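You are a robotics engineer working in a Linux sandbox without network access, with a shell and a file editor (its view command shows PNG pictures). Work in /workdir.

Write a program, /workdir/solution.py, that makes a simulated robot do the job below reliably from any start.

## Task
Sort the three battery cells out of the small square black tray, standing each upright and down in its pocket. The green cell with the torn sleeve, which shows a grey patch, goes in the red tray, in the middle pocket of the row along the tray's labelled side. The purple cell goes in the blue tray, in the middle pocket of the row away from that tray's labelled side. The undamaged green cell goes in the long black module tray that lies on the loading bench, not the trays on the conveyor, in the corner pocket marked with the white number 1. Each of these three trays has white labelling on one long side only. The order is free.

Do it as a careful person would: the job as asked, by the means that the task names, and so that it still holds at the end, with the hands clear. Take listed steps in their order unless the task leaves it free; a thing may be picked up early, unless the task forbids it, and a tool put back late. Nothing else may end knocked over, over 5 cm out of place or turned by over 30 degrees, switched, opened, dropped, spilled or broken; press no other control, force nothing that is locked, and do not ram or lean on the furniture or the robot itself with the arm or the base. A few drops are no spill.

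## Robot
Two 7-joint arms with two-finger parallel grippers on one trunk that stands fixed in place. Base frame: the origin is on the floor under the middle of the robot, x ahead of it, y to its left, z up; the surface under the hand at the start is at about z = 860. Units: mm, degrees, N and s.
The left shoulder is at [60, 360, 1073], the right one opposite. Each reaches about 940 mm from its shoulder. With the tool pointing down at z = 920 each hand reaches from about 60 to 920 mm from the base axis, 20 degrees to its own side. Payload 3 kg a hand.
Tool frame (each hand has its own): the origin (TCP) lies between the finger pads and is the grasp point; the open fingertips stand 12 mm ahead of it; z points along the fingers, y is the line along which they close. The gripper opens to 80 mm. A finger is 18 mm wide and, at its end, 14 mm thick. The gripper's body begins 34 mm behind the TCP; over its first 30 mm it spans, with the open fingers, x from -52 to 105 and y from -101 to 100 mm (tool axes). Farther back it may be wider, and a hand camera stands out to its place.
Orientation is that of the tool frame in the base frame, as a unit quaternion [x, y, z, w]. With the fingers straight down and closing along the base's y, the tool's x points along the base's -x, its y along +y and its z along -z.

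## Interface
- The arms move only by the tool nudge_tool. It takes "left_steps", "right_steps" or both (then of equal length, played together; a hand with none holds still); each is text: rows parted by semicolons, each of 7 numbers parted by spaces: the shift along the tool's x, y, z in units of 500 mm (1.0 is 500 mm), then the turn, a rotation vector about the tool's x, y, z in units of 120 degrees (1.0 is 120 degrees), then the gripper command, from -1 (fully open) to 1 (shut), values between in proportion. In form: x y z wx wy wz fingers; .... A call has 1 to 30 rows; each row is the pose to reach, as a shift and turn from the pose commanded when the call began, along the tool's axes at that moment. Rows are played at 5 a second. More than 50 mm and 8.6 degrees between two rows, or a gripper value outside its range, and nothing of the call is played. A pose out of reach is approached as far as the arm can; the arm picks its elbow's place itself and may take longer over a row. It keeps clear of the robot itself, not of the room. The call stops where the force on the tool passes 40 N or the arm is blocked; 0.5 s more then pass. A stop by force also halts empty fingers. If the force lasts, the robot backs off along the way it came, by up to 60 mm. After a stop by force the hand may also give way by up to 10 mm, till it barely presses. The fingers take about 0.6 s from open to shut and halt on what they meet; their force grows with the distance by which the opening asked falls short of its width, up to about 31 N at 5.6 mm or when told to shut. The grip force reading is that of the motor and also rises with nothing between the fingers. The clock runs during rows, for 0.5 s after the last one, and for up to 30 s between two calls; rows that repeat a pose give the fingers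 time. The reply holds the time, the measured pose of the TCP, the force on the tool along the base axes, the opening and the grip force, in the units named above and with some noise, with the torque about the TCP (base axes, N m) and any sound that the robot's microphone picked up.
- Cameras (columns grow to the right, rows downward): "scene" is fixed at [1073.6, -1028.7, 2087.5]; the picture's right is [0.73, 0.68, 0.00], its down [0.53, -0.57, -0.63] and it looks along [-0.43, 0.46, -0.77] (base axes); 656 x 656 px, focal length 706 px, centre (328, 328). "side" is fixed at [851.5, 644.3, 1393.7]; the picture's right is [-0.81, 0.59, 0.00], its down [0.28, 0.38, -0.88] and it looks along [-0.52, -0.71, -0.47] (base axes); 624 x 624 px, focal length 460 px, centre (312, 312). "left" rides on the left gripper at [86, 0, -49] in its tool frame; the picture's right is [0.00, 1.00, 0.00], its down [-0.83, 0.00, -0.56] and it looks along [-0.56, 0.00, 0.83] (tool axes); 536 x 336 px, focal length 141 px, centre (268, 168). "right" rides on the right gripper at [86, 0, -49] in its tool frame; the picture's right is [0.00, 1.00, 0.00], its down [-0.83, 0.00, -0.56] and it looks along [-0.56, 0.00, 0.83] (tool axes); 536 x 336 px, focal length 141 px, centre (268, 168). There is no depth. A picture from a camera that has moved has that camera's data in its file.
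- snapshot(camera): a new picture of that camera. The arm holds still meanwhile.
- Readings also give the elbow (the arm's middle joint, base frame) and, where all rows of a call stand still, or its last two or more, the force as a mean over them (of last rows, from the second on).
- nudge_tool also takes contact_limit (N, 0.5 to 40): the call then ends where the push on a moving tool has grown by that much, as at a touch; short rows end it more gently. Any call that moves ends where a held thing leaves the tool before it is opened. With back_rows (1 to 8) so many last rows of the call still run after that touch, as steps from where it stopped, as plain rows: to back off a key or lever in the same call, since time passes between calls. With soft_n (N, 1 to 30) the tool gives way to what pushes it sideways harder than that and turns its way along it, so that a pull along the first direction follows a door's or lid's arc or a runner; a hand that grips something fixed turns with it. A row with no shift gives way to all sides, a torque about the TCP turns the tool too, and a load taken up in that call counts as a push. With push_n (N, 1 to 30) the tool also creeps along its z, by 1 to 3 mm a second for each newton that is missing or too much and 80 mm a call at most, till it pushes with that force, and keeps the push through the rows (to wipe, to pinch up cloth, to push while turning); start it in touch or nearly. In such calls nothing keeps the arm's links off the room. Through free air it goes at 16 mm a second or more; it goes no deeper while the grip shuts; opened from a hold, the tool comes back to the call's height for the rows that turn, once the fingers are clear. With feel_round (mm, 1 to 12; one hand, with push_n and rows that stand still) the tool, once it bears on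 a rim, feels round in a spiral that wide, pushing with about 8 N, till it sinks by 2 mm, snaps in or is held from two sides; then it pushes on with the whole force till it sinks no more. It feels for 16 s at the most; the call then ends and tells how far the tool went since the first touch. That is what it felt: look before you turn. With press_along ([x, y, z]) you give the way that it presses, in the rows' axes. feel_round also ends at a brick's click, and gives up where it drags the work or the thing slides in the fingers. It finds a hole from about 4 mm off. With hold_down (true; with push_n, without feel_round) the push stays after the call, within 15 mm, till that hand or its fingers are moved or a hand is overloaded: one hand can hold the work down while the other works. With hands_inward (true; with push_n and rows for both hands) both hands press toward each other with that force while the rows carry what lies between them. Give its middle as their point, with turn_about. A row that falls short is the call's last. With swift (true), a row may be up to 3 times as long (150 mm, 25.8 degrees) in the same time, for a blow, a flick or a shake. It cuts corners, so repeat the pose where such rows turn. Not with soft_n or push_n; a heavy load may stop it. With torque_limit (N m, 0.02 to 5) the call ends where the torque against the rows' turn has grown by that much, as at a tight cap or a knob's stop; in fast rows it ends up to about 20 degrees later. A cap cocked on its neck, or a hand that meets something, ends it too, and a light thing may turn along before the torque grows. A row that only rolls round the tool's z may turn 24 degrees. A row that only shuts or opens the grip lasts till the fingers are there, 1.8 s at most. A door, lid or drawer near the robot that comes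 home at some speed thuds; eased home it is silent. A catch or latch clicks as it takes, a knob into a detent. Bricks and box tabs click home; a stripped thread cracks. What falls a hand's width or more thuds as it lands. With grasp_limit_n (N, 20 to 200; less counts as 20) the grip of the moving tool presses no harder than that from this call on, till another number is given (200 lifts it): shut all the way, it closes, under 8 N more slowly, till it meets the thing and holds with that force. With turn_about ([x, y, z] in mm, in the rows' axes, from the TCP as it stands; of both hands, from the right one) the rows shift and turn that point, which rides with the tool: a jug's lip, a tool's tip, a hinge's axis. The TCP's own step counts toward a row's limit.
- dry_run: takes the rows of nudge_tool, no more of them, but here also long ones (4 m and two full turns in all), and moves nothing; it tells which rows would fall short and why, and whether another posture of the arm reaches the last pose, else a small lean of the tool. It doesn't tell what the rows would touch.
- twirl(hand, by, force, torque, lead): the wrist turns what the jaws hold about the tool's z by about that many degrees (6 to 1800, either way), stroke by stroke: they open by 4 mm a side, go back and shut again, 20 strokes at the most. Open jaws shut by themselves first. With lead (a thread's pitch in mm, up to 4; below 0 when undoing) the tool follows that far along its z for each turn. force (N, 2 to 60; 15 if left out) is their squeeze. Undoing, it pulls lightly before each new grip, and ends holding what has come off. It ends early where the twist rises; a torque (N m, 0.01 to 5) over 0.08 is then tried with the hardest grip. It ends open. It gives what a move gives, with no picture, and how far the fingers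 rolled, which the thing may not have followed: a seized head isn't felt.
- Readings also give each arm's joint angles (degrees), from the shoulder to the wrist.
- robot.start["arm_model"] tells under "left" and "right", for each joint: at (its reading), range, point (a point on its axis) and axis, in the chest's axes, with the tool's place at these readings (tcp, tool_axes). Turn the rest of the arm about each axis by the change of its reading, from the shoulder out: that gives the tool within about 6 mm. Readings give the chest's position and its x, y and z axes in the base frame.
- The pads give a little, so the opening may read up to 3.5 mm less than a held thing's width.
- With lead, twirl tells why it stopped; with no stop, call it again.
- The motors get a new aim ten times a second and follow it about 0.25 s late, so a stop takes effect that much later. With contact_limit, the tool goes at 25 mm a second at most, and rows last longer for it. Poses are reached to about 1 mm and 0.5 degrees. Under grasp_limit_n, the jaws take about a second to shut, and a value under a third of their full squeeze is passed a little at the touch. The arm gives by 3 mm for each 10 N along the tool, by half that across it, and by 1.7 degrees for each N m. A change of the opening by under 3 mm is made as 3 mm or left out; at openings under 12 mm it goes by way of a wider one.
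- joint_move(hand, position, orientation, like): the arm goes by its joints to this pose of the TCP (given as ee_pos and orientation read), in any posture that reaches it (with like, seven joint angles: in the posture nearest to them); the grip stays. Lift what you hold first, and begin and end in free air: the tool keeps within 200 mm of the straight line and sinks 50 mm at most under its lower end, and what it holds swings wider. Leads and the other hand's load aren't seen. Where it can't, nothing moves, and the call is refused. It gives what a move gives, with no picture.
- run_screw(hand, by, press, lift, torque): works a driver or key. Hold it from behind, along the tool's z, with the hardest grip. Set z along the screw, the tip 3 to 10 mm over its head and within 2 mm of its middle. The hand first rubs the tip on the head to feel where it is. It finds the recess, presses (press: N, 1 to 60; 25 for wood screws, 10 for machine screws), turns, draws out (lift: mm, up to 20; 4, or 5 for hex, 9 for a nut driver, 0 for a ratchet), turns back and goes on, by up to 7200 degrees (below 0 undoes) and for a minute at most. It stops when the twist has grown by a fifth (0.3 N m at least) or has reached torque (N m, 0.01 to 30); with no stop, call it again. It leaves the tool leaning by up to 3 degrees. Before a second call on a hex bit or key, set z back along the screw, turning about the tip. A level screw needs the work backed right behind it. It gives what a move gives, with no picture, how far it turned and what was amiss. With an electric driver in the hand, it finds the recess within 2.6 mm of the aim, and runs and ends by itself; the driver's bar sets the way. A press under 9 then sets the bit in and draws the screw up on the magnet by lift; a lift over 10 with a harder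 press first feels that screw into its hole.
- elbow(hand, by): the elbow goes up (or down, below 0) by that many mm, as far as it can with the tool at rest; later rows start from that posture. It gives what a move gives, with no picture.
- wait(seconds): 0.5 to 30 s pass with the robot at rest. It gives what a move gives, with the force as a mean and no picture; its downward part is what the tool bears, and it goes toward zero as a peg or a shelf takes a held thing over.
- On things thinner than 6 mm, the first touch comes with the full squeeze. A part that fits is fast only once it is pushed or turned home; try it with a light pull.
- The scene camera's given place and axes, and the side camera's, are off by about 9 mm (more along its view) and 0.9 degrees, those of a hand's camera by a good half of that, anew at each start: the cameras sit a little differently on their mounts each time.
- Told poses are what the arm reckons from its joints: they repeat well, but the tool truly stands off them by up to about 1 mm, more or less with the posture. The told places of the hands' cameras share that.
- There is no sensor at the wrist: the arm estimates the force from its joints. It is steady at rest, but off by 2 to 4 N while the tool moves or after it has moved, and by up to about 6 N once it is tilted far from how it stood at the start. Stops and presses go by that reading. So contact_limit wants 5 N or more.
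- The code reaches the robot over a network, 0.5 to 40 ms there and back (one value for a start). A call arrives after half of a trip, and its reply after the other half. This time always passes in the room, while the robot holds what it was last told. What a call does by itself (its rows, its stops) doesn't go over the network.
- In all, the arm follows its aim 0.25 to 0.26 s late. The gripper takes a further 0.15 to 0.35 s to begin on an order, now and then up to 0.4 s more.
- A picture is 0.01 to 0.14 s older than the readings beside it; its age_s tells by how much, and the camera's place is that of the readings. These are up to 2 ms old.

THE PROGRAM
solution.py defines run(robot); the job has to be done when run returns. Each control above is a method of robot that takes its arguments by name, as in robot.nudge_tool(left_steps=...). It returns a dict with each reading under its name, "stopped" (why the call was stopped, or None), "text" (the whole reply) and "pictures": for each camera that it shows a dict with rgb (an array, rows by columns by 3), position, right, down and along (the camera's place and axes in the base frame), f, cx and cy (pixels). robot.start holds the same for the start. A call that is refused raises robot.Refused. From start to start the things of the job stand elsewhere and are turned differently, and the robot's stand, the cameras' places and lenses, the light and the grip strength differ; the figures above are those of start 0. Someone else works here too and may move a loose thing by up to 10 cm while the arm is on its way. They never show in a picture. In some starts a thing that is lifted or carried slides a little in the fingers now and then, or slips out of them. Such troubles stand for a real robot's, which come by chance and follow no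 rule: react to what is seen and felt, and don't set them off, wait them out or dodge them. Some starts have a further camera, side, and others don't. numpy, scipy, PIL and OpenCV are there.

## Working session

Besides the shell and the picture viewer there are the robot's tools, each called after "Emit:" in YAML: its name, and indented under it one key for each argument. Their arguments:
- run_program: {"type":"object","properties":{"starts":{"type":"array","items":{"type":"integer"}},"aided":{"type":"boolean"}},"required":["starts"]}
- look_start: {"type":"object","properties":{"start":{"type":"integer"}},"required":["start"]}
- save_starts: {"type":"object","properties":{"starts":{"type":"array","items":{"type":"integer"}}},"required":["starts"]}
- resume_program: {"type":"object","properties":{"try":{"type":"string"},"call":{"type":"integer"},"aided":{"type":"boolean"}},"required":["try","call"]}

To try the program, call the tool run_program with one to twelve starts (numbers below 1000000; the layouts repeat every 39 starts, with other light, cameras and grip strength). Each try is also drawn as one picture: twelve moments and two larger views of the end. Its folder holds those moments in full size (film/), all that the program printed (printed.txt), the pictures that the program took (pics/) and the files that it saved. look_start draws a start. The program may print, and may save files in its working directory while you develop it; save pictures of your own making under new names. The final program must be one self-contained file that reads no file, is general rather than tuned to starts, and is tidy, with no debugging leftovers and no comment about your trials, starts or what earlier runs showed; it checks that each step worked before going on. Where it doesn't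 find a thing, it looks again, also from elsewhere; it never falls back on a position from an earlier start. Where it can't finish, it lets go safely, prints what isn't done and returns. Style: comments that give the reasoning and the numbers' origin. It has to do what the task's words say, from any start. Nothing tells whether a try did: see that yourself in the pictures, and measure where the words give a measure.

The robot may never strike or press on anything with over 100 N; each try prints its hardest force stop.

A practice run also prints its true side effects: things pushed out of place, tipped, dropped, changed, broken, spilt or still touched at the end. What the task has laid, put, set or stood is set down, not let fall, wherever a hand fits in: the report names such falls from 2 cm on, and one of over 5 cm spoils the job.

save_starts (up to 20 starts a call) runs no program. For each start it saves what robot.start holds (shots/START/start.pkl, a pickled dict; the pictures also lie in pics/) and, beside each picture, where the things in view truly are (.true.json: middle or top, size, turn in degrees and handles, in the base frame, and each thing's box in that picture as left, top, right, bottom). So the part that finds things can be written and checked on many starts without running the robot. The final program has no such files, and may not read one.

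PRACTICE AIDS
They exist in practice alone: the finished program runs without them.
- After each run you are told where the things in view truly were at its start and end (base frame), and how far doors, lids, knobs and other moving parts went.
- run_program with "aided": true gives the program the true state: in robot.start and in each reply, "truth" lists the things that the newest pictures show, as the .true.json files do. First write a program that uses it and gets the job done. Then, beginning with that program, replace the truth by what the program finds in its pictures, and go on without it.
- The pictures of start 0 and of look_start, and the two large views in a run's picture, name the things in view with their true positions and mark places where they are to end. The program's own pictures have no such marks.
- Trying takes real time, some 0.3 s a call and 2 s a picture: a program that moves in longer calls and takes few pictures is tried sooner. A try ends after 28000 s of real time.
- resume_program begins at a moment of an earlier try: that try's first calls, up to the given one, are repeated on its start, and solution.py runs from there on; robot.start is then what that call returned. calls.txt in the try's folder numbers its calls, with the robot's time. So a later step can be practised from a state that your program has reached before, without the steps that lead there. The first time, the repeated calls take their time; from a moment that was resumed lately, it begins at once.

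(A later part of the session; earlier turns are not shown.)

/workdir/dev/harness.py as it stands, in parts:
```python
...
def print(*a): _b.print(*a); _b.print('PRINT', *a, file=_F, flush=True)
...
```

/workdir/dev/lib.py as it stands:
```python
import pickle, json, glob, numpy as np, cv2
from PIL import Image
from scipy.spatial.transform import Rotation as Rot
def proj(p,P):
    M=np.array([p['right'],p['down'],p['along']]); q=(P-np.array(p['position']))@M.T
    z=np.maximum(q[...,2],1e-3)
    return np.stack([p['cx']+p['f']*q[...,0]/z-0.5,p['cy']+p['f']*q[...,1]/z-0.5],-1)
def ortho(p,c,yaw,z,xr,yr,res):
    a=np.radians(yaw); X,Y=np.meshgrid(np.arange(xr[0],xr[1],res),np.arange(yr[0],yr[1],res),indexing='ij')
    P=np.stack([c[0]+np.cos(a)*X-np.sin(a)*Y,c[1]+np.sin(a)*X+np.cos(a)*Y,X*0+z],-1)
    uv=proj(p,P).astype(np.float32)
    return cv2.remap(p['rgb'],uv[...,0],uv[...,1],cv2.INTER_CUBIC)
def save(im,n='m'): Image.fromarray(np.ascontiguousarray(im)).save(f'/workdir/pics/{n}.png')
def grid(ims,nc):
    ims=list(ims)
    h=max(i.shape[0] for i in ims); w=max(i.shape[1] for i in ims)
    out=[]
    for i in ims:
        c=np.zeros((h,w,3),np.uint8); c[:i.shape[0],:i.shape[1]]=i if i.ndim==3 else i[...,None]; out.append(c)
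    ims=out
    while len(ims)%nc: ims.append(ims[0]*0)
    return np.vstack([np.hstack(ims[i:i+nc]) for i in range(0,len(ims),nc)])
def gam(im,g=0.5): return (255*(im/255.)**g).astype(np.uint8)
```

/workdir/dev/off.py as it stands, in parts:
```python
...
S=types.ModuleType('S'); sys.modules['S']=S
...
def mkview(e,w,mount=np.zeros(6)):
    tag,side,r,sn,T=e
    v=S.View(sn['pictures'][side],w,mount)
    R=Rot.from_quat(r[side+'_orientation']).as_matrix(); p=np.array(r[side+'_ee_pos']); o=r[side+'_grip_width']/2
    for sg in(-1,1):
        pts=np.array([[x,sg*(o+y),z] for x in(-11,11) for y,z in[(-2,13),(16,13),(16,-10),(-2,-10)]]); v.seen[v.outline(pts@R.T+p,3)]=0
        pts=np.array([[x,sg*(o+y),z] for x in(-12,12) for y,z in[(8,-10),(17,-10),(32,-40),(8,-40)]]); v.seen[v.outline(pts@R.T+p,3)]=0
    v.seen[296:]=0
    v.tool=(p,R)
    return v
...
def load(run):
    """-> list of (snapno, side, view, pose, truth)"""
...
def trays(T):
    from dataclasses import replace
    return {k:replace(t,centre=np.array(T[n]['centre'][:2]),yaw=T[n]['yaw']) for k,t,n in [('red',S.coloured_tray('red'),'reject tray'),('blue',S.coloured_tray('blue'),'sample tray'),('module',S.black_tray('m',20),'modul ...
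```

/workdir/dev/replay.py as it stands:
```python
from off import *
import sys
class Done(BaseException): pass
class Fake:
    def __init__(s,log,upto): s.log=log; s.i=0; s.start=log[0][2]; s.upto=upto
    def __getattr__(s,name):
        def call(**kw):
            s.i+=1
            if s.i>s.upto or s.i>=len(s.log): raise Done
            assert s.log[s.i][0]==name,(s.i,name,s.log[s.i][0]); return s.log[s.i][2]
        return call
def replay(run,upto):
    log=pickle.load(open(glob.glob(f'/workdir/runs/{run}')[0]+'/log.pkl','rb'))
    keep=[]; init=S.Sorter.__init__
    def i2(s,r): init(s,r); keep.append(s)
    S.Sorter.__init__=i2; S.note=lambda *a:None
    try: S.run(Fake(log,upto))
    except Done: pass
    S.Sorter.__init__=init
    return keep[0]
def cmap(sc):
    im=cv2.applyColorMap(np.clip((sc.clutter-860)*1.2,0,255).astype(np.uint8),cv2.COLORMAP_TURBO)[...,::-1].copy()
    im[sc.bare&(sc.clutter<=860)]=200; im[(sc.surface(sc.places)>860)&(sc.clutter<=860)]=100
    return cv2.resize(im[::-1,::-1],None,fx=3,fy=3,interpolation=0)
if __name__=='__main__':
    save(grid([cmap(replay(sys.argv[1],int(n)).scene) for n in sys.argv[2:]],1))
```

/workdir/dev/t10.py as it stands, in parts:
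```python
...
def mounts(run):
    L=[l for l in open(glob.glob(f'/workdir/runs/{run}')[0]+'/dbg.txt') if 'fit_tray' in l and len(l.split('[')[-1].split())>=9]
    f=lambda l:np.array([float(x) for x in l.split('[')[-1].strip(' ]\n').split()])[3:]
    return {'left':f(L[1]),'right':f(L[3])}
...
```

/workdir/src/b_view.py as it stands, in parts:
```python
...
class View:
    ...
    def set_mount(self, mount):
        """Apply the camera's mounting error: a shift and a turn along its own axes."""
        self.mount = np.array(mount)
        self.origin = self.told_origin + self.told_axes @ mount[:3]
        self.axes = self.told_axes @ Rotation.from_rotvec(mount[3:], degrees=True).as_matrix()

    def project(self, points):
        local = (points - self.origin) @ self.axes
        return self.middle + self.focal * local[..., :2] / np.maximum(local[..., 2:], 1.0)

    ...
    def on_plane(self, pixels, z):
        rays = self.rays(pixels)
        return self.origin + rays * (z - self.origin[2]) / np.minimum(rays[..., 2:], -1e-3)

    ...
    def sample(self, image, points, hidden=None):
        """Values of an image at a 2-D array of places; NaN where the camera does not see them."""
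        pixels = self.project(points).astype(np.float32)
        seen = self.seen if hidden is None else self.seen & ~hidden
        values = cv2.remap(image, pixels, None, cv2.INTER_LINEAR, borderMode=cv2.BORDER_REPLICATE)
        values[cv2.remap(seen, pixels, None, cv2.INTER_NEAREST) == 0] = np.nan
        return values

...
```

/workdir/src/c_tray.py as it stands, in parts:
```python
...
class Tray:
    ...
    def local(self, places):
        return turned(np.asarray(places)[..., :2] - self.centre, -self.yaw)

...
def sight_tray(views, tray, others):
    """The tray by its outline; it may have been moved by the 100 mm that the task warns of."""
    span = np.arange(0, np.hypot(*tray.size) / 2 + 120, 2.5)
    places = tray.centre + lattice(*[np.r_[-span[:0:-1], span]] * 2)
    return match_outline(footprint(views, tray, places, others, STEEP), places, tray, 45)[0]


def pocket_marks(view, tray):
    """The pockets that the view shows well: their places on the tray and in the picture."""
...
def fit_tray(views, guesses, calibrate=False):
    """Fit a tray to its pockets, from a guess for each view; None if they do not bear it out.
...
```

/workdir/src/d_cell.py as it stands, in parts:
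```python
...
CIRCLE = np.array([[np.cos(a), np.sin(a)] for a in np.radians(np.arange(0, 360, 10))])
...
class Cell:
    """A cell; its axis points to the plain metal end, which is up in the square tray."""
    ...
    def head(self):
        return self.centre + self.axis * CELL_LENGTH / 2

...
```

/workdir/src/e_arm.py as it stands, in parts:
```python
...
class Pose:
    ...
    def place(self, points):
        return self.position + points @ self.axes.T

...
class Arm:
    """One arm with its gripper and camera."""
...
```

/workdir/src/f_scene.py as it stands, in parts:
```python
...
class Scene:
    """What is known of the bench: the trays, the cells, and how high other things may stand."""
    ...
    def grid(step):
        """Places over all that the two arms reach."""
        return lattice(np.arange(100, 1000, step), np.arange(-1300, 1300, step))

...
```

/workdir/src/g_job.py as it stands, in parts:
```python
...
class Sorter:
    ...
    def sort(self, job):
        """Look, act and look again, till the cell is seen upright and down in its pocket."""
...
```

```bash
cd /workdir/dev && cat t10.py | head -40; cat > t11.py <<'E'
from off import *
from scipy.optimize import least_squares
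V=load('011_start14')
vs=V[7:11]; tr=trays(V[10].T)['red']
print(tr.centre,tr.yaw)
g=[S.sight_tray([v],tr,[]) for v in vs]
print([(x.centre,x.yaw) for x in g])
f=S.fit_tray(vs,g,True); print(f.centre,f.yaw)
f=S.fit_tray(vs,[f]*4,True); print(f.centre,f.yaw,vs[0].mount)
print(vs[0].raw['f'],V[3].raw['f'])
for v in vs+[V[3]]: print((np.array(v.raw['position'])-v.pose.position)@v.pose.axes)
sq=trays(V[10].T)['square']
for v in V[11:17]: v.set_mount(vs[0].mount)
f=S.fit_tray(V[11:17],[sq]*6); print(f.centre,f.yaw,sq.centre)
f=S.fit_tray(V[11:17],[sq]*6,True); print(f.centre,f.yaw,sq.centre)
E
python3 t11.py
```

```text
from off import *
import re
S.note=lambda *a:None
def mounts(run):
    L=[l for l in open(glob.glob(f'/workdir/runs/{run}')[0]+'/dbg.txt') if 'fit_tray' in l and len(l.split('[')[-1].split())>=9]
    f=lambda l:np.array([float(x) for x in l.split('[')[-1].strip(' ]\n').split()])[3:]
    return {'left':f(L[1]),'right':f(L[3])}
if __name__=='__main__':
  for run in sys.argv[1:]:
    V=load(run); M=mounts(run); res={}
    for v in V[3:]:
        v.set_mount(M[v.side])
        for n,col in(('torn','green'),('purple','purple'),('green','green')):
            t=v.T[n+' battery cell']; c=S.Cell(col,np.array(t['centre'])+[0,0,.5])
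            if v.width<70 or t['tilt']>5 or np.linalg.norm((c.centre-v.pose.position)[:2])>20: continue
            top=886 if c.centre[2]<897.6 else 880
            h=S.sleeve_hull(v,col,v.outline(S.cube(c.centre,25)))
            f=lambda d:np.abs(S.hull_misses(v,h,S.Cell(col,c.centre+d),top)).mean()
            res.setdefault(n,[]).append('none' if h is None else f'{f(0):.1f}/{f([6,0,0]):.1f}/{S.head_offset([v],c):.0f}')
    for n in res: print(run,n,' '.join(res[n][:16]))
[505.  53.] 20.0
[(array([495.,  43.]), np.float64(19.5)), (array([512.5,  38. ]), np.float64(20.0)), (array([495. ,  40.5]), np.float64(20.0)), (array([492.5,  63. ]), np.float64(21.5))]
fit_tray red tray 0.28 [6, 4, 4, 4] [ 9.75  9.27  0.81  1.14  6.61 21.33 -0.09 -0.23 -0.12]
[504.75  52.27] 20.30618122876573
fit_tray red tray 0.24 [6, 6, 6, 6] [-0.15 -0.09 -0.12  1.12  6.24 21.3  -0.14 -0.21 -0.12]
[504.6   52.18] 20.1909593973936 [ 1.12  6.24 21.3  -0.14 -0.21 -0.12]
141.3 141.3
[ 86.4    0.1  -48.37]
[ 86.16   0.49 -48.45]
[ 86.77  -0.12 -48.24]
[ 85.94  -1.07 -48.28]
[ 85.86  -0.2  -49.16]
fit_tray s 1.21 [44, 43, 43, 43, 43, 44] [-0.45 -0.81  0.17]Traceback (most recent call last):
  File "/workdir/dev/t11.py", line 14, in <module>
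    f=S.fit_tray(V[11:17],[sq]*6); print(f.centre,f.yaw,sq.centre)
                                         ^^^^^^^^
AttributeError: 'NoneType' object has no attribute 'centre'
```

```bash
cd /workdir/dev && cat > t11.py <<'E'
from off import *
from scipy.optimize import least_squares
V=load('011_start14')
vs=V[7:11]; tr=trays(V[10].T)['red']
g=[S.sight_tray([v],tr,[]) for v in vs]
f=S.fit_tray(vs,g,True); f=S.fit_tray(vs,[f]*4,True); print(f.centre,f.yaw,vs[0].mount)
sq=trays(V[10].T)['square']
for v in V[11:17]: v.set_mount(vs[0].mount)
f2=S.fit_tray(V[11:17],[sq]*6,True); print(f2.centre,f2.yaw,sq.centre)
for v in V[11:13]:
    v.set_mount(vs[0].mount)
    p,px=S.pocket_marks(v,sq); d=sq.local(v.on_plane(px,sq.rim[1]))-p
    A=np.c_[p,np.ones(len(p))]; co=np.linalg.lstsq(A,d,rcond=None)[0]; print(co.T*[100,100,1], np.std(d-A@co,0))
ims=[]
for v,t in ((V[7],f),(V[9],f),(V[11],sq),(V[14],sq)):
    v.set_mount(vs[0].mount)
    im=cv2.resize(gam(v.raw['rgb'],.7),None,fx=2,fy=2,interpolation=cv2.INTER_CUBIC)
    for p in t.pockets:
        for q in v.project(t.place(p+t.rim[0]*S.CIRCLE[::3],t.rim[1])): cv2.circle(im,tuple(np.round(q*2+.5).astype(int)),0,(255,255,0),-1)
    ims.append(im[100:600,236:836])
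save(grid(ims,2))
E
python3 t11.py
```

```text
fit_tray red tray 0.28 [6, 4, 4, 4] [ 9.75  9.27  0.81  1.14  6.61 21.33 -0.09 -0.23 -0.12]
fit_tray red tray 0.24 [6, 6, 6, 6] [-0.15 -0.09 -0.12  1.12  6.24 21.3  -0.14 -0.21 -0.12]
[504.6   52.18] 20.1909593973936 [ 1.12  6.24 21.3  -0.14 -0.21 -0.12]
fit_tray s 0.65 [44, 43, 43, 43, 43, 44] [ 0.15 -0.57  0.06  0.6   9.21 21.03  0.46 -0.07  0.03]
[ 714.15 -100.57] 180.05792009566656 [ 714. -100.]
[[ 0.32 -0.35  0.65]
 [-0.06 -0.86  0.12]] [0.4  0.44]
[[-0.36 -0.12  0.08]
 [ 0.18 -0.88  1.5 ]] [0.31 0.39]
```

View /workdir/pics/m.png

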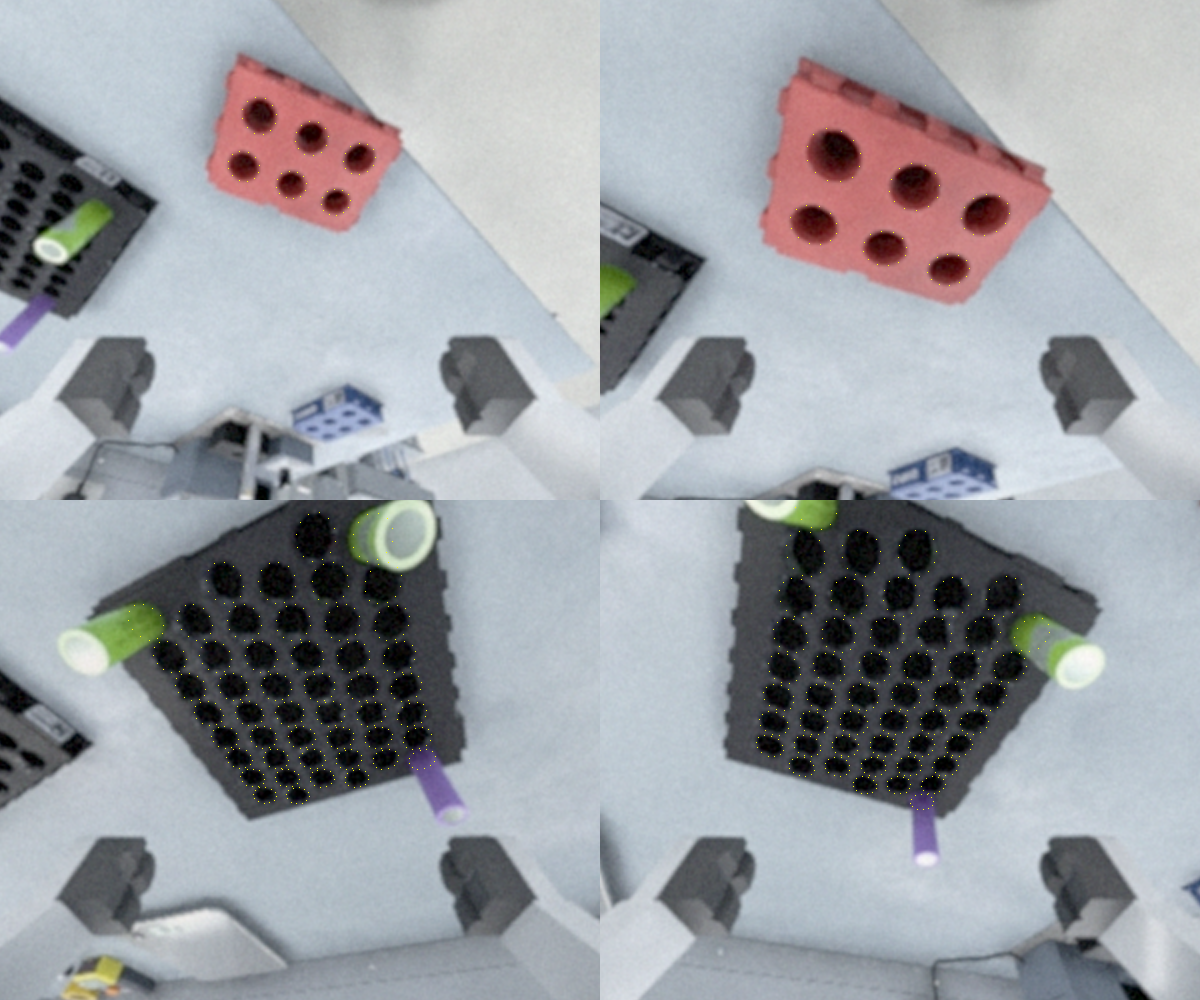

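```bash
cd /workdir && grep -nE "PRINT|TRUE (green|torn|purple) b|option (grasp|put|set)|hold|cell fit|left the|ring" runs/011_start0/dbg.txt | awk '{k=$3 $4; if (k==p && $2=="option") {n++; last=$0} else { if (n>0) print "   ...x" n, last; n=0; print}; p=k}' | cut -c1-170 | sed 's/  */ /g' | head -190
```

```text
1: TRUE torn battery cell [383.0, -23.0, 898.0] -179.0 0
3: TRUE purple battery cell [528.0, -23.0, 898.0] 178.0 0
5: TRUE green battery cell [373.0, -147.0, 898.0] 180.0 0
112: option grasp the cell 0.0 left [382.91 -23.05 910. ] 0 0
120: TRUE torn battery cell [384.0, -23.0, 898.0] -180.0 0
122: TRUE torn battery cell [383.0, -22.0, 927.0] -180.0 0
123: TRUE torn battery cell [383.0, -23.0, 928.0] -180.0 0
126: hold [-0.03 0. 44.2 ] [-0.32 0.21 44.31] 0.2
127: option set the cell in 2.7 left [350.11 237.99 908.2 ] -27 0
128:99 L 22 t 111.3 [357.2, 172.7, 944.5] F [-0.3, -1.8, 2.0] w 0.0 24.1 stopped in row 19 (left hand): the held thing left the tool; the commanded pose is now the measu
129: TRUE torn battery cell [340.0, 119.0, 869.0] 137.0 90
130:PRINT torn green cell: the cell has left the fingers; looking again
143: cell fit [338.9 119.84 872.67] [0.55 0.78 0.29] 0.72 -5.5
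151: cell fit [341.04 118.01 866.21] [-0.68 -0.73 0.01] 0.45 -3.0
155: ring [0.38 0.38 0.38 0.39 0.43 0.47 0.49 0.51 0.53 0.55 0.57 0.58]
156: option grasp the cell 388.4 left [355.44 134.75 876.08] 84 -10
164: TRUE torn battery cell [341.0, 119.0, 869.0] 137.0 90
166: TRUE torn battery cell [341.0, 119.0, 883.0] 137.0 90
167: TRUE torn battery cell [340.0, 119.0, 884.0] 137.0 90
170: hold [54.82 0. -2.62] [57.39 0.1 -1.29] -98.9
171: option put the cell down 8.3 left [432. 102.04 876.77] 0 -9
173: TRUE torn battery cell [414.0, 114.0, 884.0] 56.0 89
175: TRUE torn battery cell [415.0, 115.0, 870.0] 55.0 89
177: TRUE torn battery cell [413.0, 112.0, 869.0] 55.0 90
187: cell fit [413.13 112. 868.26] [-0.81 0.57 0.08] 0.31 -3.3
191: ring [0.46 0.46 0.47 0.49 0.52 0.57 0.59 0.61 0.64 0.66 0.64 0.61]
192: option grasp the cell 380.0 left [430.68 99.73 876.78] 0 -10
201: TRUE torn battery cell [413.0, 112.0, 884.0] 54.0 90
204: hold [54.81 0. -7.24] [56.18 -0.01 -3.54] -101.0
205: option put the cell down 3.6 left [431.31 102.91 876.39] 0 -11
207: TRUE torn battery cell [414.0, 116.0, 884.0] 54.0 91
209: TRUE torn battery cell [413.0, 115.0, 869.0] 55.0 91
211: TRUE torn battery cell [412.0, 114.0, 869.0] 55.0 90
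221: cell fit [411.86 112.89 867.82] [ 0.81 -0.57 -0.09] 0.38 -4.1
225: ring [0.48 0.47 0.46 0.47 0.5 0.54 0.56 0.57 0.6 0.63 0.65 0.64]
226: option grasp the cell 380.0 left [430.27 99.89 872.82] 0 0
234: TRUE torn battery cell [412.0, 113.0, 869.0] 54.0 90
236: TRUE torn battery cell [412.0, 113.0, 888.0] 54.0 90
239: hold [54.68 0. 2.17] [55.09 -0.21 4.28] -92.7
240: option put the cell down 3.6 left [430.54 103.55 876. ] 0 -3
242: TRUE torn battery cell [412.0, 117.0, 886.0] 54.0 93
244: TRUE torn battery cell [412.0, 117.0, 870.0] 55.0 92
246: TRUE torn battery cell [412.0, 118.0, 869.0] 55.0 90
256: cell fit [411.99 117.18 868.93] [ 0.81 -0.57 -0.11] 0.4 -3.6
260: ring [0.47 0.46 0.46 0.46 0.5 0.53 0.56 0.58 0.61 0.64 0.63 0.61]
261: option grasp the cell 380.1 left [429.6 104.79 877.08] -1 -10
269: TRUE torn battery cell [412.0, 117.0, 869.0] 55.0 90
271: TRUE torn battery cell [412.0, 118.0, 883.0] 55.0 90
274: hold [54.41 0. -8.44] [56.2 -0.01 -3.43] -101.8
275: option put the cell down 3.6 left [431.16 102.89 877.28] 0 -12
277: TRUE torn battery cell [415.0, 115.0, 884.0] 55.0 91
279: TRUE torn battery cell [414.0, 115.0, 870.0] 55.0 91
281: TRUE torn battery cell [414.0, 115.0, 869.0] 56.0 90
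291: cell fit [413.64 114.85 868.62] [-0.82 0.57 0.12] 0.43 -4.1
295: ring [0.48 0.47 0.47 0.47 0.49 0.53 0.57 0.59 0.61 0.64 0.66 0.64]
296: option grasp the cell 380.0 left [432.28 101.96 873.01] 0 0
304: TRUE torn battery cell [413.0, 115.0, 869.0] 55.0 90
306: TRUE torn battery cell [414.0, 115.0, 888.0] 55.0 90
307: TRUE torn battery cell [413.0, 115.0, 889.0] 55.0 90
310: hold [54.86 0. -0.06] [55.25 0.07 4.15] -92.1
311: option put the cell down 3.5 left [430.61 103.23 875.34] 0 -2
313: TRUE torn battery cell [412.0, 117.0, 886.0] 55.0 92
315: TRUE torn battery cell [412.0, 116.0, 870.0] 55.0 92
317: TRUE torn battery cell [411.0, 117.0, 869.0] 55.0 90
327: cell fit [411.43 116.2 867.68] [-0.82 0.56 0.09] 0.42 -4.2
331: ring [0.5 0.5 0.5 0.52 0.54 0.58 0.61 0.63 0.66 0.69 0.7 0.68]
332: option grasp the cell 380.0 left [429.99 103.43 872.7 ] 0 0
340: TRUE torn battery cell [411.0, 116.0, 869.0] 55.0 90
342: TRUE torn battery cell [411.0, 117.0, 888.0] 55.0 90
345: hold [54.75 0. 2.22] [55.8 0.28 3.32] -93.4
346: option put the cell down 3.4 left [429.99 103.53 875.84] 0 -5
348: TRUE torn battery cell [413.0, 116.0, 886.0] 54.0 95
350: TRUE torn battery cell [412.0, 116.0, 871.0] 54.0 94
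352: TRUE torn battery cell [411.0, 117.0, 869.0] 55.0 90
362: cell fit [411.05 116.35 868.54] [-0.81 0.57 0.11] 0.41 -4.1
366: ring [0.51 0.51 0.5 0.51 0.54 0.58 0.61 0.63 0.66 0.69 0.7 0.68]
367: option grasp the cell 380.1 left [429.52 103.24 872.98] -1 0
376: TRUE torn battery cell [411.0, 117.0, 889.0] 54.0 90
379: hold [54.14 0. 0.93] [54.54 -0.37 4.11] -92.9
380: option put the cell down 3.4 left [430.09 103.91 876.04] 0 -3
382: TRUE torn battery cell [413.0, 116.0, 886.0] 55.0 93
384: TRUE torn battery cell [413.0, 116.0, 871.0] 55.0 93
386: TRUE torn battery cell [412.0, 117.0, 869.0] 55.0 90
396: cell fit [411.89 116.19 868.48] [ 0.82 -0.56 -0.1 ] 0.37 -3.9
400: ring [0.48 0.47 0.47 0.49 0.52 0.55 0.58 0.6 0.62 0.65 0.65 0.63]
401: option grasp the cell 380.0 left [429.63 104.15 877.02] 0 -10
410: TRUE torn battery cell [412.0, 117.0, 884.0] 55.0 90
413: hold [54.23 0. -8.63] [55.55 0.62 -3.54] -101.3
414: option put the cell down 3.5 left [430.46 102.83 876.54] 0 -11
416: TRUE torn battery cell [414.0, 115.0, 884.0] 55.0 91
418: TRUE torn battery cell [413.0, 115.0, 869.0] 55.0 91
420: TRUE torn battery cell [413.0, 115.0, 869.0] 55.0 90
430: cell fit [412.84 115. 869.07] [-0.81 0.57 0.12] 0.36 -3.7
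434: ring [0.44 0.44 0.44 0.45 0.47 0.51 0.54 0.56 0.59 0.61 0.63 0.61]
435: option grasp the cell 380.0 left [430.49 102.7 877.12] 0 -10
444: TRUE torn battery cell [413.0, 115.0, 884.0] 55.0 90
447: hold [53.84 0. -8.91] [57.78 -0.58 -2.33] -99.8
448: option put the cell down 3.5 left [432.65 102.21 876.71] 0 -10
450: TRUE torn battery cell [415.0, 114.0, 884.0] 56.0 89
452: TRUE torn battery cell [415.0, 114.0, 869.0] 55.0 89
454: TRUE torn battery cell [416.0, 114.0, 869.0] 55.0 90
464: cell fit [415.44 112.81 867.91] [-0.81 0.57 0.11] 0.34 -4.7
468: ring [0.47 0.47 0.47 0.5 0.53 0.56 0.58 0.6 0.63 0.66 0.65 0.62]
469: option grasp the cell 380.0 left [433.98 99.8 872.41] 0 0
477: TRUE torn battery cell [415.0, 113.0, 869.0] 55.0 90
479: TRUE torn battery cell [415.0, 114.0, 889.0] 55.0 90
482: hold [54.82 0. 0.69] [55.97 0.2 2.76] -94.1
483: option put the cell down 3.4 left [455.39 103.41 875.95] 0 -4
485: TRUE torn battery cell [436.0, 116.0, 886.0] 56.0 94
487: TRUE torn battery cell [437.0, 116.0, 871.0] 56.0 94
489: TRUE torn battery cell [436.0, 117.0, 869.0] 57.0 90
499: cell fit [436.08 116.17 867.76] [-0.84 0.54 0.09] 0.42 -4.1
503: ring [0.45 0.45 0.44 0.45 0.48 0.51 0.53 0.56 0.58 0.61 0.63 0.61]
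504: option grasp the cell 380.0 left [455.08 104.04 872.75] 0 0
513: TRUE torn battery cell [436.0, 117.0, 889.0] 58.0 90
514: TRUE torn battery cell [436.0, 117.0, 888.0] 58.0 90
517: hold [54.43 0. 1.64] [54.41 -0.62 3.89] -92.6
518: option put the cell down 2.0 left [454.39 104.52 875.46] 0 -3
519: TRUE torn battery cell [436.0, 117.0, 889.0] 58.0 90
521: TRUE torn battery cell [435.0, 117.0, 887.0] 57.0 93
523: TRUE torn battery cell [436.0, 117.0, 870.0] 57.0 92
525: TRUE torn battery cell [435.0, 117.0, 869.0] 57.0 90
528:PRINT Not done: the torn green cell: too many tries
552: option grasp the cell 0.0 left [527.17 -23.5 910. ] 0 0
560: TRUE purple battery cell [528.0, -23.0, 899.0] 178.0 0
562: TRUE purple battery cell [528.0, -23.0, 903.0] -176.0 0
565: hold [ 0.02 0. 44. ] [-0.14 -0.36 65.53] 0.2
566: option set the cell in 2.8 left [552.19 255.65 929.53] -27 0
568: TRUE purple battery cell [547.0, 198.0, 932.0] -176.0 0
570: TRUE purple battery cell [553.0, 256.0, 931.0] -176.0 0
571: TRUE purple battery cell [553.0, 255.0, 931.0] -176.0 0
574: hold [-0.14 -0.36 65.53] [ 0.73 -0.04 65.65] -0.6
577: TRUE purple battery cell [552.0, 255.0, 921.0] -176.0 0
579: TRUE purple battery cell [553.0, 255.0, 897.0] -176.0 0
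583: hold [-0.14 -0.36 65.53] [-2.43 -0.19 65.37] 2.1
585: TRUE purple battery cell [553.0, 256.0, 896.0] -176.0 0
597:PRINT The purple cell stands in its pocket of the blue tray.
621: option grasp the cell 0.0 right [ 371.8 -147.79 910. ] 0 0
629: TRUE green battery cell [373.0, -147.0, 899.0] 180.0 0
631: TRUE green battery cell [372.0, -147.0, 928.0] 180.0 0
634: hold [ 0.11 0. 43.8 ] [-0.1 -0.54 43.54] -0.0
635: option set the cell in 259.2 right [ 628.07 -874.99 909.8 ] 32 0
637: TRUE green battery cell [412.0, -258.0, 1068.0] 173.0 0
639: TRUE green battery cell [496.0, -501.0, 1069.0] 158.0 0
641: TRUE green battery cell [583.0, -742.0, 1071.0] 144.0 1
642:518 R 22 t 563.9 [605.4, -812.3, 1077.8] F [0.5, 0.4, -0.1] w 0.0 24.2 stopped in row 7 (right hand): the held thing left the tool; the commanded pose is now the mea
643: TRUE green battery cell [622.0, -835.0, 889.0] -164.0 90
644:PRINT undamaged green cell: the cell has left the fingers; looking again
657: cell fit [ 622.04 -835.05 886.47] [-0.27 0.96 -0.05] 0.32 -4.2
661: ring [0.52 0.52 0.52 0.52 0.51 0.54 0.63 0.78 0.93 0.98 0.98 0.91]
662: option grasp the cell 563.5 right [ 616.04 -813.55 892.34] -35 0
671: TRUE green battery cell [622.0, -835.0, 908.0] -165.0 90
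672: TRUE green battery cell [622.0, -835.0, 909.0] -165.0 90
675: hold [10.4 0. 7.21] [9.7 0. 6.98] -88.7
676: option put the cell down 33.3 right [ 534.22 -340.88 875.9 ] 0 2
678: TRUE green battery cell [607.0, -713.0, 1047.0] -145.0 91
680: TRUE green battery cell [572.0, -441.0, 1046.0] -101.0 92
682: TRUE green battery cell [556.0, -340.0, 885.0] -85.0 93
684: TRUE green battery cell [556.0, -340.0, 870.0] -85.0 92
686: TRUE green battery cell [556.0, -340.0, 869.0] -88.0 90
696: cell fit [ 555.49 -340.67 869.17] [ 0.99 0.04 -0.11] 0.39 -3.6
700: ring [0.77 0.75 0.7 0.66 0.67 0.71 0.73 0.73 0.7 0.66 0.62 0.57]
701: option grasp the cell 200.0 right [ 533.32 -341.57 882.2 ] 0 -10
709: TRUE green battery cell [557.0, -341.0, 869.0] -87.0 90
711: TRUE green battery cell [557.0, -341.0, 884.0] -87.0 90
714: hold [-51.25 0. 21.71] [-33.5 0.18 14.52] 77.0
715: option put the cell down 1.3 right [ 552.6 -340.42 875.74] 0 -13
717: TRUE green battery cell [577.0, -339.0, 879.0] -90.0 87
719: TRUE green battery cell [577.0, -339.0, 871.0] -90.0 87
721: TRUE green battery cell [577.0, -339.0, 869.0] -87.0 90
731: cell fit [ 576.12 -339.79 867.84] [ 0.99 0.06 -0.1 ] 0.3 -4.5
735: ring [0.73 0.73 0.72 0.72 0.7 0.67 0.67 0.72 0.77 0.78 0.74 0.64]
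736: option grasp the cell 380.1 right [ 598.67 -338.51 872.62] 1 0
744: TRUE green battery cell [576.0, -340.0, 869.0] -88.0 90
746: TRUE green battery cell [575.0, -339.0, 870.0] -89.0 88
747:PRINT undamaged green cell: the cell has left the fingers; looking again
749: TRUE green battery cell [574.0, -337.0, 869.0] -87.0 90
759: cell fit [ 573.5 -337.81 867.33] [ 0.99 0.07 -0.11] 0.48 -5.3
763: ring [0.71 0.71 0.72 0.71 0.7 0.66 0.67 0.74 0.8 0.81 0.76 0.66]
764: option grasp the cell 380.1 right [ 574.26 -337.76 874.29] 1 -10
772: TRUE green battery cell [574.0, -338.0, 869.0] -87.0 90
774: TRUE green battery cell [574.0, -338.0, 889.0] -87.0 90
777: hold [33.68 0. -2.2 ] [35.44 -0.32 1.76] -99.1
778: option put the cell down 1.1 right [ 558.19 -339.44 876.53] 0 -9
780: TRUE green battery cell [558.0, -340.0, 886.0] -85.0 92
782: TRUE green battery cell [557.0, -340.0, 870.0] -86.0 91
784: TRUE green battery cell [558.0, -340.0, 869.0] -88.0 90
794: cell fit [ 557.02 -340.85 868.12] [ 0.99 0.04 -0.1 ] 0.36 -4.3
798: ring [0.68 0.68 0.69 0.69 0.66 0.64 0.66 0.73 0.79 0.79 0.74 0.63]
799: option grasp the cell 380.0 right [ 579.6 -339.96 872.83] 0 0
```

```bash
cd /workdir && sed -n '701,716p;736,750p' runs/011_start0/dbg.txt | cut -c1-200 | sed 's/  */ /g'; echo ......; tail -n +799 runs/011_start0/dbg.txt | grep -nE "PRINT|TRUE (green|torn|purple) b|option (grasp|put|set)|hold|cell fit|left the" | cut -c1-150 | sed 's/  */ /g' | head -70; cat runs/011_start0/printed.txt; ls runs/011_start0
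```

```text
 option grasp the cell 200.0 right [ 533.32 -341.57 882.2 ] 0 -10
566 R 3 t 625.4 [533.4, -341.6, 918.2] F [-0.2, -0.7, -0.9] w 80.0 0.1 
568 SNAP 107 right
 confirm 0.17088578245814573
569 R 2 t 627.8 [533.1, -341.8, 918.1] F [-0.7, -0.1, -0.5] w 44.1 0.1 
570 R 6 t 629.5 [533.8, -340.9, 888.1] F [1.1, 0.0, 0.4] w 44.1 0.1 ['contact_limit'] 
571 R 3 t 630.6 [532.5, -341.9, 881.8] F [0.0, 0.0, -0.8] w 44.1 0.0 ['contact_limit'] 
572 R 2 t 632.1 [532.5, -341.9, 881.8] F [0.1, -0.5, -0.3] w 16.9 30.9 
 TRUE green battery cell [557.0, -341.0, 869.0] -87.0 90
573 R 2 t 633.0 [533.1, -342.0, 897.0] F [-0.1, 1.0, -1.4] w 16.9 31.2 
 TRUE green battery cell [557.0, -341.0, 884.0] -87.0 90
575 SNAP 108 right
 held fit 0.77 0.74
 hold [-51.25 0. 21.71] [-33.5 0.18 14.52] 77.0
 option put the cell down 1.3 right [ 552.6 -340.42 875.74] 0 -13
577 R 3 t 635.5 [552.4, -339.8, 890.6] F [0.7, 1.5, -0.4] w 16.9 30.8 
 option grasp the cell 380.1 right [ 598.67 -338.51 872.62] 1 0
595 R 3 t 654.3 [598.4, -337.8, 911.7] F [-0.4, 0.2, -0.4] w 80.0 0.0 
597 SNAP 112 right
 confirm 0.21270527149752638
598 R 2 t 656.7 [598.3, -338.1, 911.8] F [0.6, -0.4, -0.8] w 43.9 0.1 
599 R 7 t 658.6 [598.8, -338.2, 878.8] F [-0.3, 0.5, -0.6] w 43.9 0.0 ['contact_limit'] 
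600 R 4 t 659.9 [599.3, -338.3, 872.7] F [0.9, 0.6, -0.4] w 43.9 0.0 ['contact_limit'] 
601 R 2 t 661.7 [598.9, -338.7, 872.8] F [0.5, -0.2, -1.4] w 17.3 31.0 
 TRUE green battery cell [576.0, -340.0, 869.0] -88.0 90
602 R 2 t 662.6 [598.9, -338.6, 892.2] F [0.6, -0.5, -0.3] w 18.2 0.0 
 TRUE green battery cell [575.0, -339.0, 870.0] -89.0 88
PRINT undamaged green cell: the cell has left the fingers; looking again
603 R 2 t 664.1 [598.8, -338.6, 892.2] F [0.5, -0.6, -0.2] w 43.3 0.0 
 TRUE green battery cell [574.0, -337.0, 869.0] -87.0 90
604 R 5 t 665.8 [598.7, -338.5, 990.2] F [0.4, -0.2, 0.1] w 43.3 0.1 
......
1: option grasp the cell 380.0 right [ 579.6 -339.96 872.83] 0 0
9: TRUE green battery cell [557.0, -342.0, 869.0] -87.0 90
11: TRUE green battery cell [557.0, -342.0, 888.0] -92.0 88
12: TRUE green battery cell [557.0, -341.0, 888.0] -92.0 88
15: hold [54.64 0. 0.93] [58.6 -1.6 3.58] -93.1
16: option put the cell down 0.2 right [ 581.76 -337.97 875.94] 0 -3
18: TRUE green battery cell [559.0, -339.0, 887.0] -98.0 85
20: TRUE green battery cell [559.0, -340.0, 872.0] -97.0 85
22: TRUE green battery cell [558.0, -340.0, 869.0] -88.0 90
32: cell fit [ 557.75 -340.83 867.87] [-0.99 -0.04 0.11] 0.35 -4.6
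37: option grasp the cell 380.0 right [ 580.34 -339.93 872.52] 0 0
45: TRUE green battery cell [558.0, -342.0, 869.0] -87.0 90
46:684 R 2 t 747.8 [580.2, -340.4, 892.2] F [0.2, 0.7, -0.6] w 0.0 23.9 stopped in row 2 (right hand): the held thing left the tool; the commanded po
47: TRUE green battery cell [555.0, -336.0, 869.0] 94.0 90
48:PRINT undamaged green cell: the cell has left the fingers; looking again
59: cell fit [ 554.15 -336.13 868.55] [-0.99 -0.07 0.14] 0.49 -5.0
64: option grasp the cell 380.1 right [ 576.84 -334.5 872.47] 1 0
73: TRUE green battery cell [554.0, -337.0, 889.0] 92.0 90
74: TRUE green battery cell [554.0, -336.0, 889.0] 93.0 90
77: hold [55.13 0. -1.11] [57.92 -0.85 2.24] -94.3
78: option put the cell down 0.4 right [ 581.04 -338.41 875.77] 0 -4
80: TRUE green battery cell [560.0, -340.0, 886.0] 114.0 86
82: TRUE green battery cell [559.0, -339.0, 871.0] 111.0 86
84: TRUE green battery cell [559.0, -339.0, 869.0] 92.0 90
94: cell fit [ 557.76 -339.91 868.87] [ 0.99 0.04 -0.11] 0.48 -3.7
99: option grasp the cell 200.0 right [ 535.46 -340.8 881.82] 0 -10
107: TRUE green battery cell [559.0, -340.0, 869.0] 93.0 90
109: TRUE green battery cell [559.0, -341.0, 884.0] 94.0 90
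110: TRUE green battery cell [559.0, -340.0, 884.0] 94.0 90
113: hold [-50.38 0. 22.69] [-71.72 0.55 33.42] 70.7
114: option put the cell down 6.3 right [ 539.81 -291.21 938.79] 0 71
116: TRUE green battery cell [529.0, -292.0, 928.0] 15.0 171
118: TRUE green battery cell [530.0, -292.0, 913.0] 15.0 171
120: TRUE green battery cell [535.0, -291.0, 892.0] 15.0 180
130: cell fit [ 534.82 -291.09 897.63] [-0.01 0.01 1. ] 0.2 5.0
135: option grasp the cell 0.0 right [ 536.15 -291.16 904. ] 0 0
143: TRUE green battery cell [535.0, -291.0, 893.0] 15.0 180
145: TRUE green battery cell [535.0, -291.0, 907.0] 15.0 180
148: hold [ 0.46 0. 43.7 ] [ 0.66 -0.88 42.71] -0.6
149: option set the cell in 229.8 right [ 628.34 -875.02 909.7 ] 35 0
150:770 R 22 t 840.3 [535.9, -291.5, 1054.7] F [0.5, 0.8, -1.4] w 0.0 23.7 stopped in row 12 (right hand): the held thing left the tool; the commande
151: TRUE green battery cell [494.0, -303.0, 869.0] 119.0 89
152:PRINT undamaged green cell: the cell has left the fingers; looking again
154: TRUE green battery cell [495.0, -301.0, 869.0] 105.0 90
164: cell fit [ 494.98 -301.4 868.01] [-0.95 -0.27 0.14] 0.73 -5.4
169: option grasp the cell 380.8 right [ 495.91 -301.14 874.94] 8 -10
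177: TRUE green battery cell [496.0, -302.0, 869.0] 106.0 90
179: TRUE green battery cell [489.0, -303.0, 872.0] 102.0 94
180:PRINT undamaged green cell: the cell has left the fingers; looking again
182: TRUE green battery cell [482.0, -288.0, 869.0] 107.0 90
192: cell fit [ 481.97 -289.25 869.1 ] [-0.95 -0.29 0.12] 0.4 -3.6
197: option grasp the cell 200.8 right [ 481.89 -289.45 879.67] 8 -20
205: TRUE green battery cell [483.0, -290.0, 869.0] 107.0 90
207: TRUE green battery cell [482.0, -290.0, 883.0] 107.0 90
210: hold [-25.39 0. 21.18] [-46.96 -0.72 33.01] 62.6
211: option put the cell down 2.7 right [ 515.6 -290.71 917.05] 0 63
213: TRUE green battery cell [504.0, -292.0, 931.0] 139.0 173
215: TRUE green battery cell [505.0, -293.0, 914.0] 139.0 173
217: TRUE green battery cell [510.0, -292.0, 892.0] 139.0 180
220:PRINT Not done: the undamaged green cell: too many tries
torn green cell: the cell has left the fingers; looking again
Not done: the torn green cell: too many tries
The purple cell stands in its pocket of the blue tray.
undamaged green cell: the cell has left the fingers; looking again
undamaged green cell: the cell has left the fingers; looking again
undamaged green cell: the cell has left the fingers; looking again
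undamaged green cell: the cell has left the fingers; looking again
undamaged green cell: the cell has left the fingers; looking again
Not done: the undamaged green cell: too many tries
calls.txt
dbg.txt
film
film.png
log.pkl
pics
printed.txt
solution.py
```

```bash
cd /workdir/dev && time python3 replay.py 011_start0 512 && python3 -c "
from lib import *
a=np.array(Image.open('/workdir/pics/m.png').convert('RGB')); b=np.array(Image.open('/workdir/start0/pics/000_scene.png').convert('RGB'))
save(grid([a,b],1)[:,:1000])"
```

```text
torn green cell: the cell has left the fingers; looking again
Not done: the torn green cell: too many tries
The purple cell stands in its pocket of the blue tray.
real	0m23.535s
user	0m23.545s
sys	0m0.228s
```

View /workdir/pics/m.png

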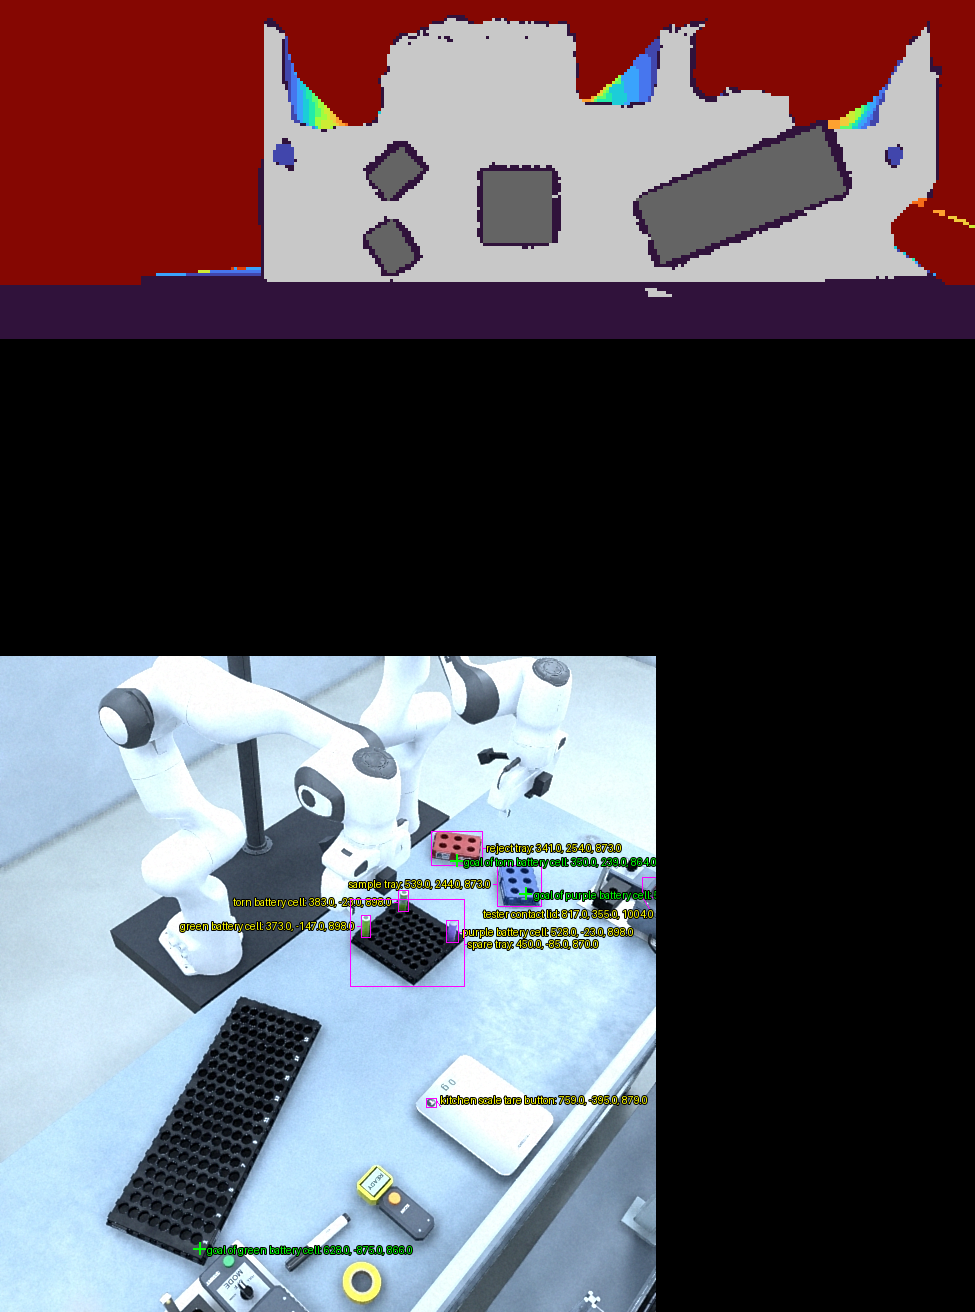

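```bash
cd /workdir/dev && cat > t12.py <<'E'
from replay import *
calls=[]
orig=S.ring_contrast
def rc(view,cell):
    calls.append((view,S.replace(cell))); return orig(view,cell)
S.ring_contrast=rc
L=[]
ol=S.Scene.loose_cell
def lc(self,views,hulls,rough):
    r=ol(self,views,hulls,rough); L.append((views,hulls,rough,r)); return r
S.Scene.loose_cell=lc
H=[]
oh=S.fit_held_cell
def fh(*a):
    r=oh(*a); H.append((a,r)); return r
S.fit_held_cell=fh
# attach truth
T={}
og=Fake.__getattr__
def ga(s,name):
    c=og(s,name)
    def call(**kw):
        r=c(**kw)
        for t in r.get('truth',[]): T[t['name']]=t
        return r
    return call
Fake.__getattr__=ga
ov=S.Arm.view
def av(s,r):
    v=ov(s,r); v.T=dict(T); v.raw=r['pictures'][s.side]['rgb']; v.pose=s.pose; return v
S.Arm.view=av
so=replay('011_start0',10000)
pickle.dump((calls,L,H,so.scene),open('/tmp/lying.pkl','wb'))
E
python3 t12.py >/dev/null; cat > t13.py <<'E'
from off import *
calls,L,H,sc=pickle.load(open('/tmp/lying.pkl','rb'))
ims=[]
for i,(v,c) in enumerate(calls):
    if 2<i<11: continue
    u=np.round(v.project(c.head)).astype(int)
    im=cv2.resize(v.raw[u[1]-30:u[1]+40,u[0]-30:u[0]+30],None,fx=4,fy=4,interpolation=cv2.INTER_CUBIC)
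    cv2.putText(im,str(i),(5,20),0,.6,(255,0,0),2); ims.append(im)
save(grid(ims,5)); print(calls[-1][0].T['green battery cell'])
E
python3 t13.py
```

```text
{'name': 'green battery cell', 'centre': [482.0, -288.0, 869.0], 'size': [18.0, 18.0, 65.0], 'yaw': 107.0, 'tilt': 90, 'foot_top_z': [856.0, 882.0]}
```

View /workdir/pics/m.png

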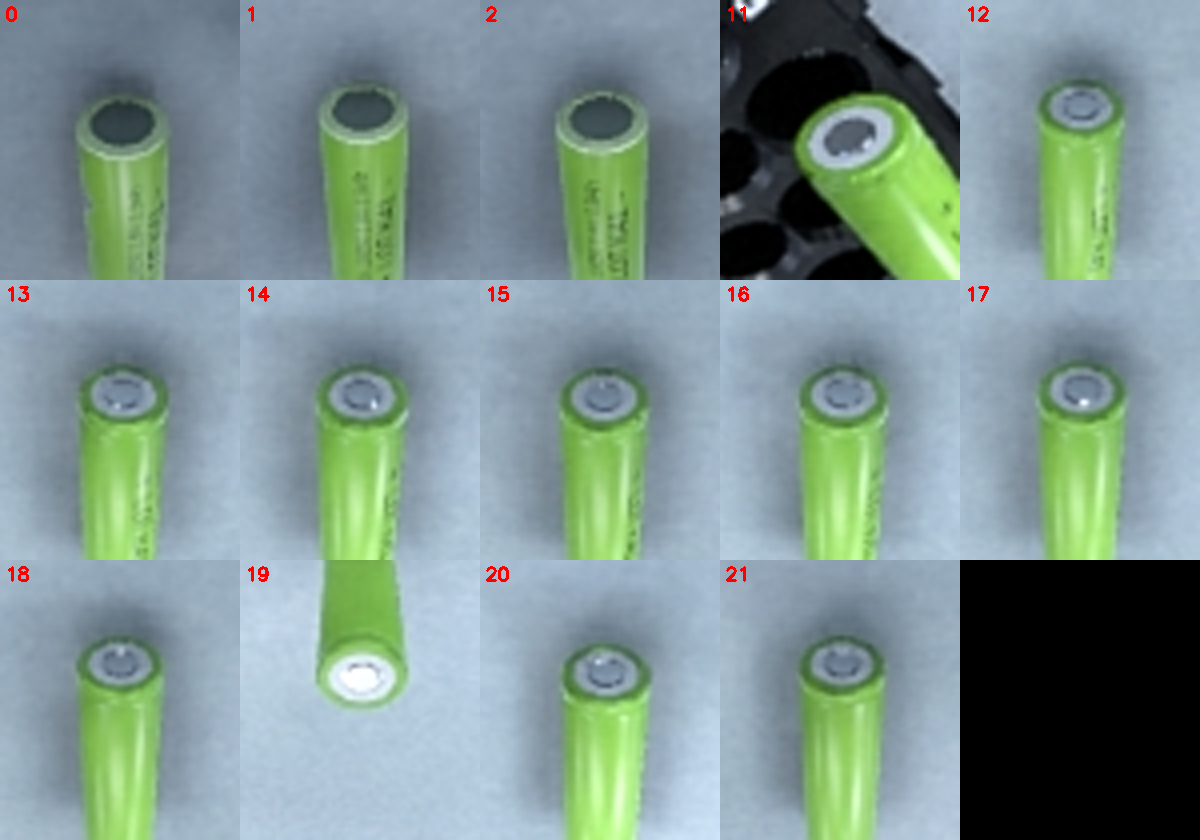

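```bash
cd /workdir/dev && cat > t14.py <<'E'
from t10 import *
ims=[]; keep=[]
for run in ['009_start2','009_start6','010_start5','011_start0','011_start17']:
    V=load(run); M=mounts(run)
    for n,col in(('torn','green'),('purple','purple'),('green','green')):
        c_=[]
        for v in V[3:]:
            v.set_mount(M[v.side])
            t=v.T[n+' battery cell']; c=S.Cell(col,np.array(t['centre'])+[0,0,.5])
            if t['tilt']>5 or v.width<70 : continue
            d=np.linalg.norm(v.origin-c.head)
            if d<170 and np.isfinite(v.sample(v.grey,c.head[None,None]))[0,0] and 25<v.project(c.head)[1]<300: c_.append((abs(d-120),v,c))
        c_.sort(key=lambda x:x[0])
        keep+=[(run,n,v,c) for _,v,c in c_[:3]]
        for _,v,c in c_[:2]:
            u=np.round(v.project(c.head)).astype(int)
            ims.append(cv2.resize(v.raw['rgb'][u[1]-22:u[1]+22,u[0]-22:u[0]+22],None,fx=4,fy=4,interpolation=cv2.INTER_CUBIC))
save(grid(ims,6)); pickle.dump(keep,open('/tmp/upright.pkl','wb'))
E
python3 t14.py; ls ../runs/005_start*/ ../runs/00[678]*/ | head -60
```

```text
../runs/005_start0/:
calls.txt
dbg.txt
film
film.png
log.pkl
pics
printed.txt
solution.py

../runs/005_start2/:
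calls.txt
dbg.txt
film
film.png
log.pkl
pics
printed.txt
solution.py

../runs/005_start4/:
calls.txt
dbg.txt
film
film.png
log.pkl
pics
printed.txt
solution.py

../runs/005_start5/:
calls.txt
dbg.txt
film
film.png
log.pkl
pics
printed.txt
solution.py

../runs/005_start6/:
calls.txt
dbg.txt
film
film.png
log.pkl
pics
printed.txt
solution.py

../runs/005_start7/:
calls.txt
dbg.txt
film
film.png
log.pkl
pics
printed.txt
solution.py
```

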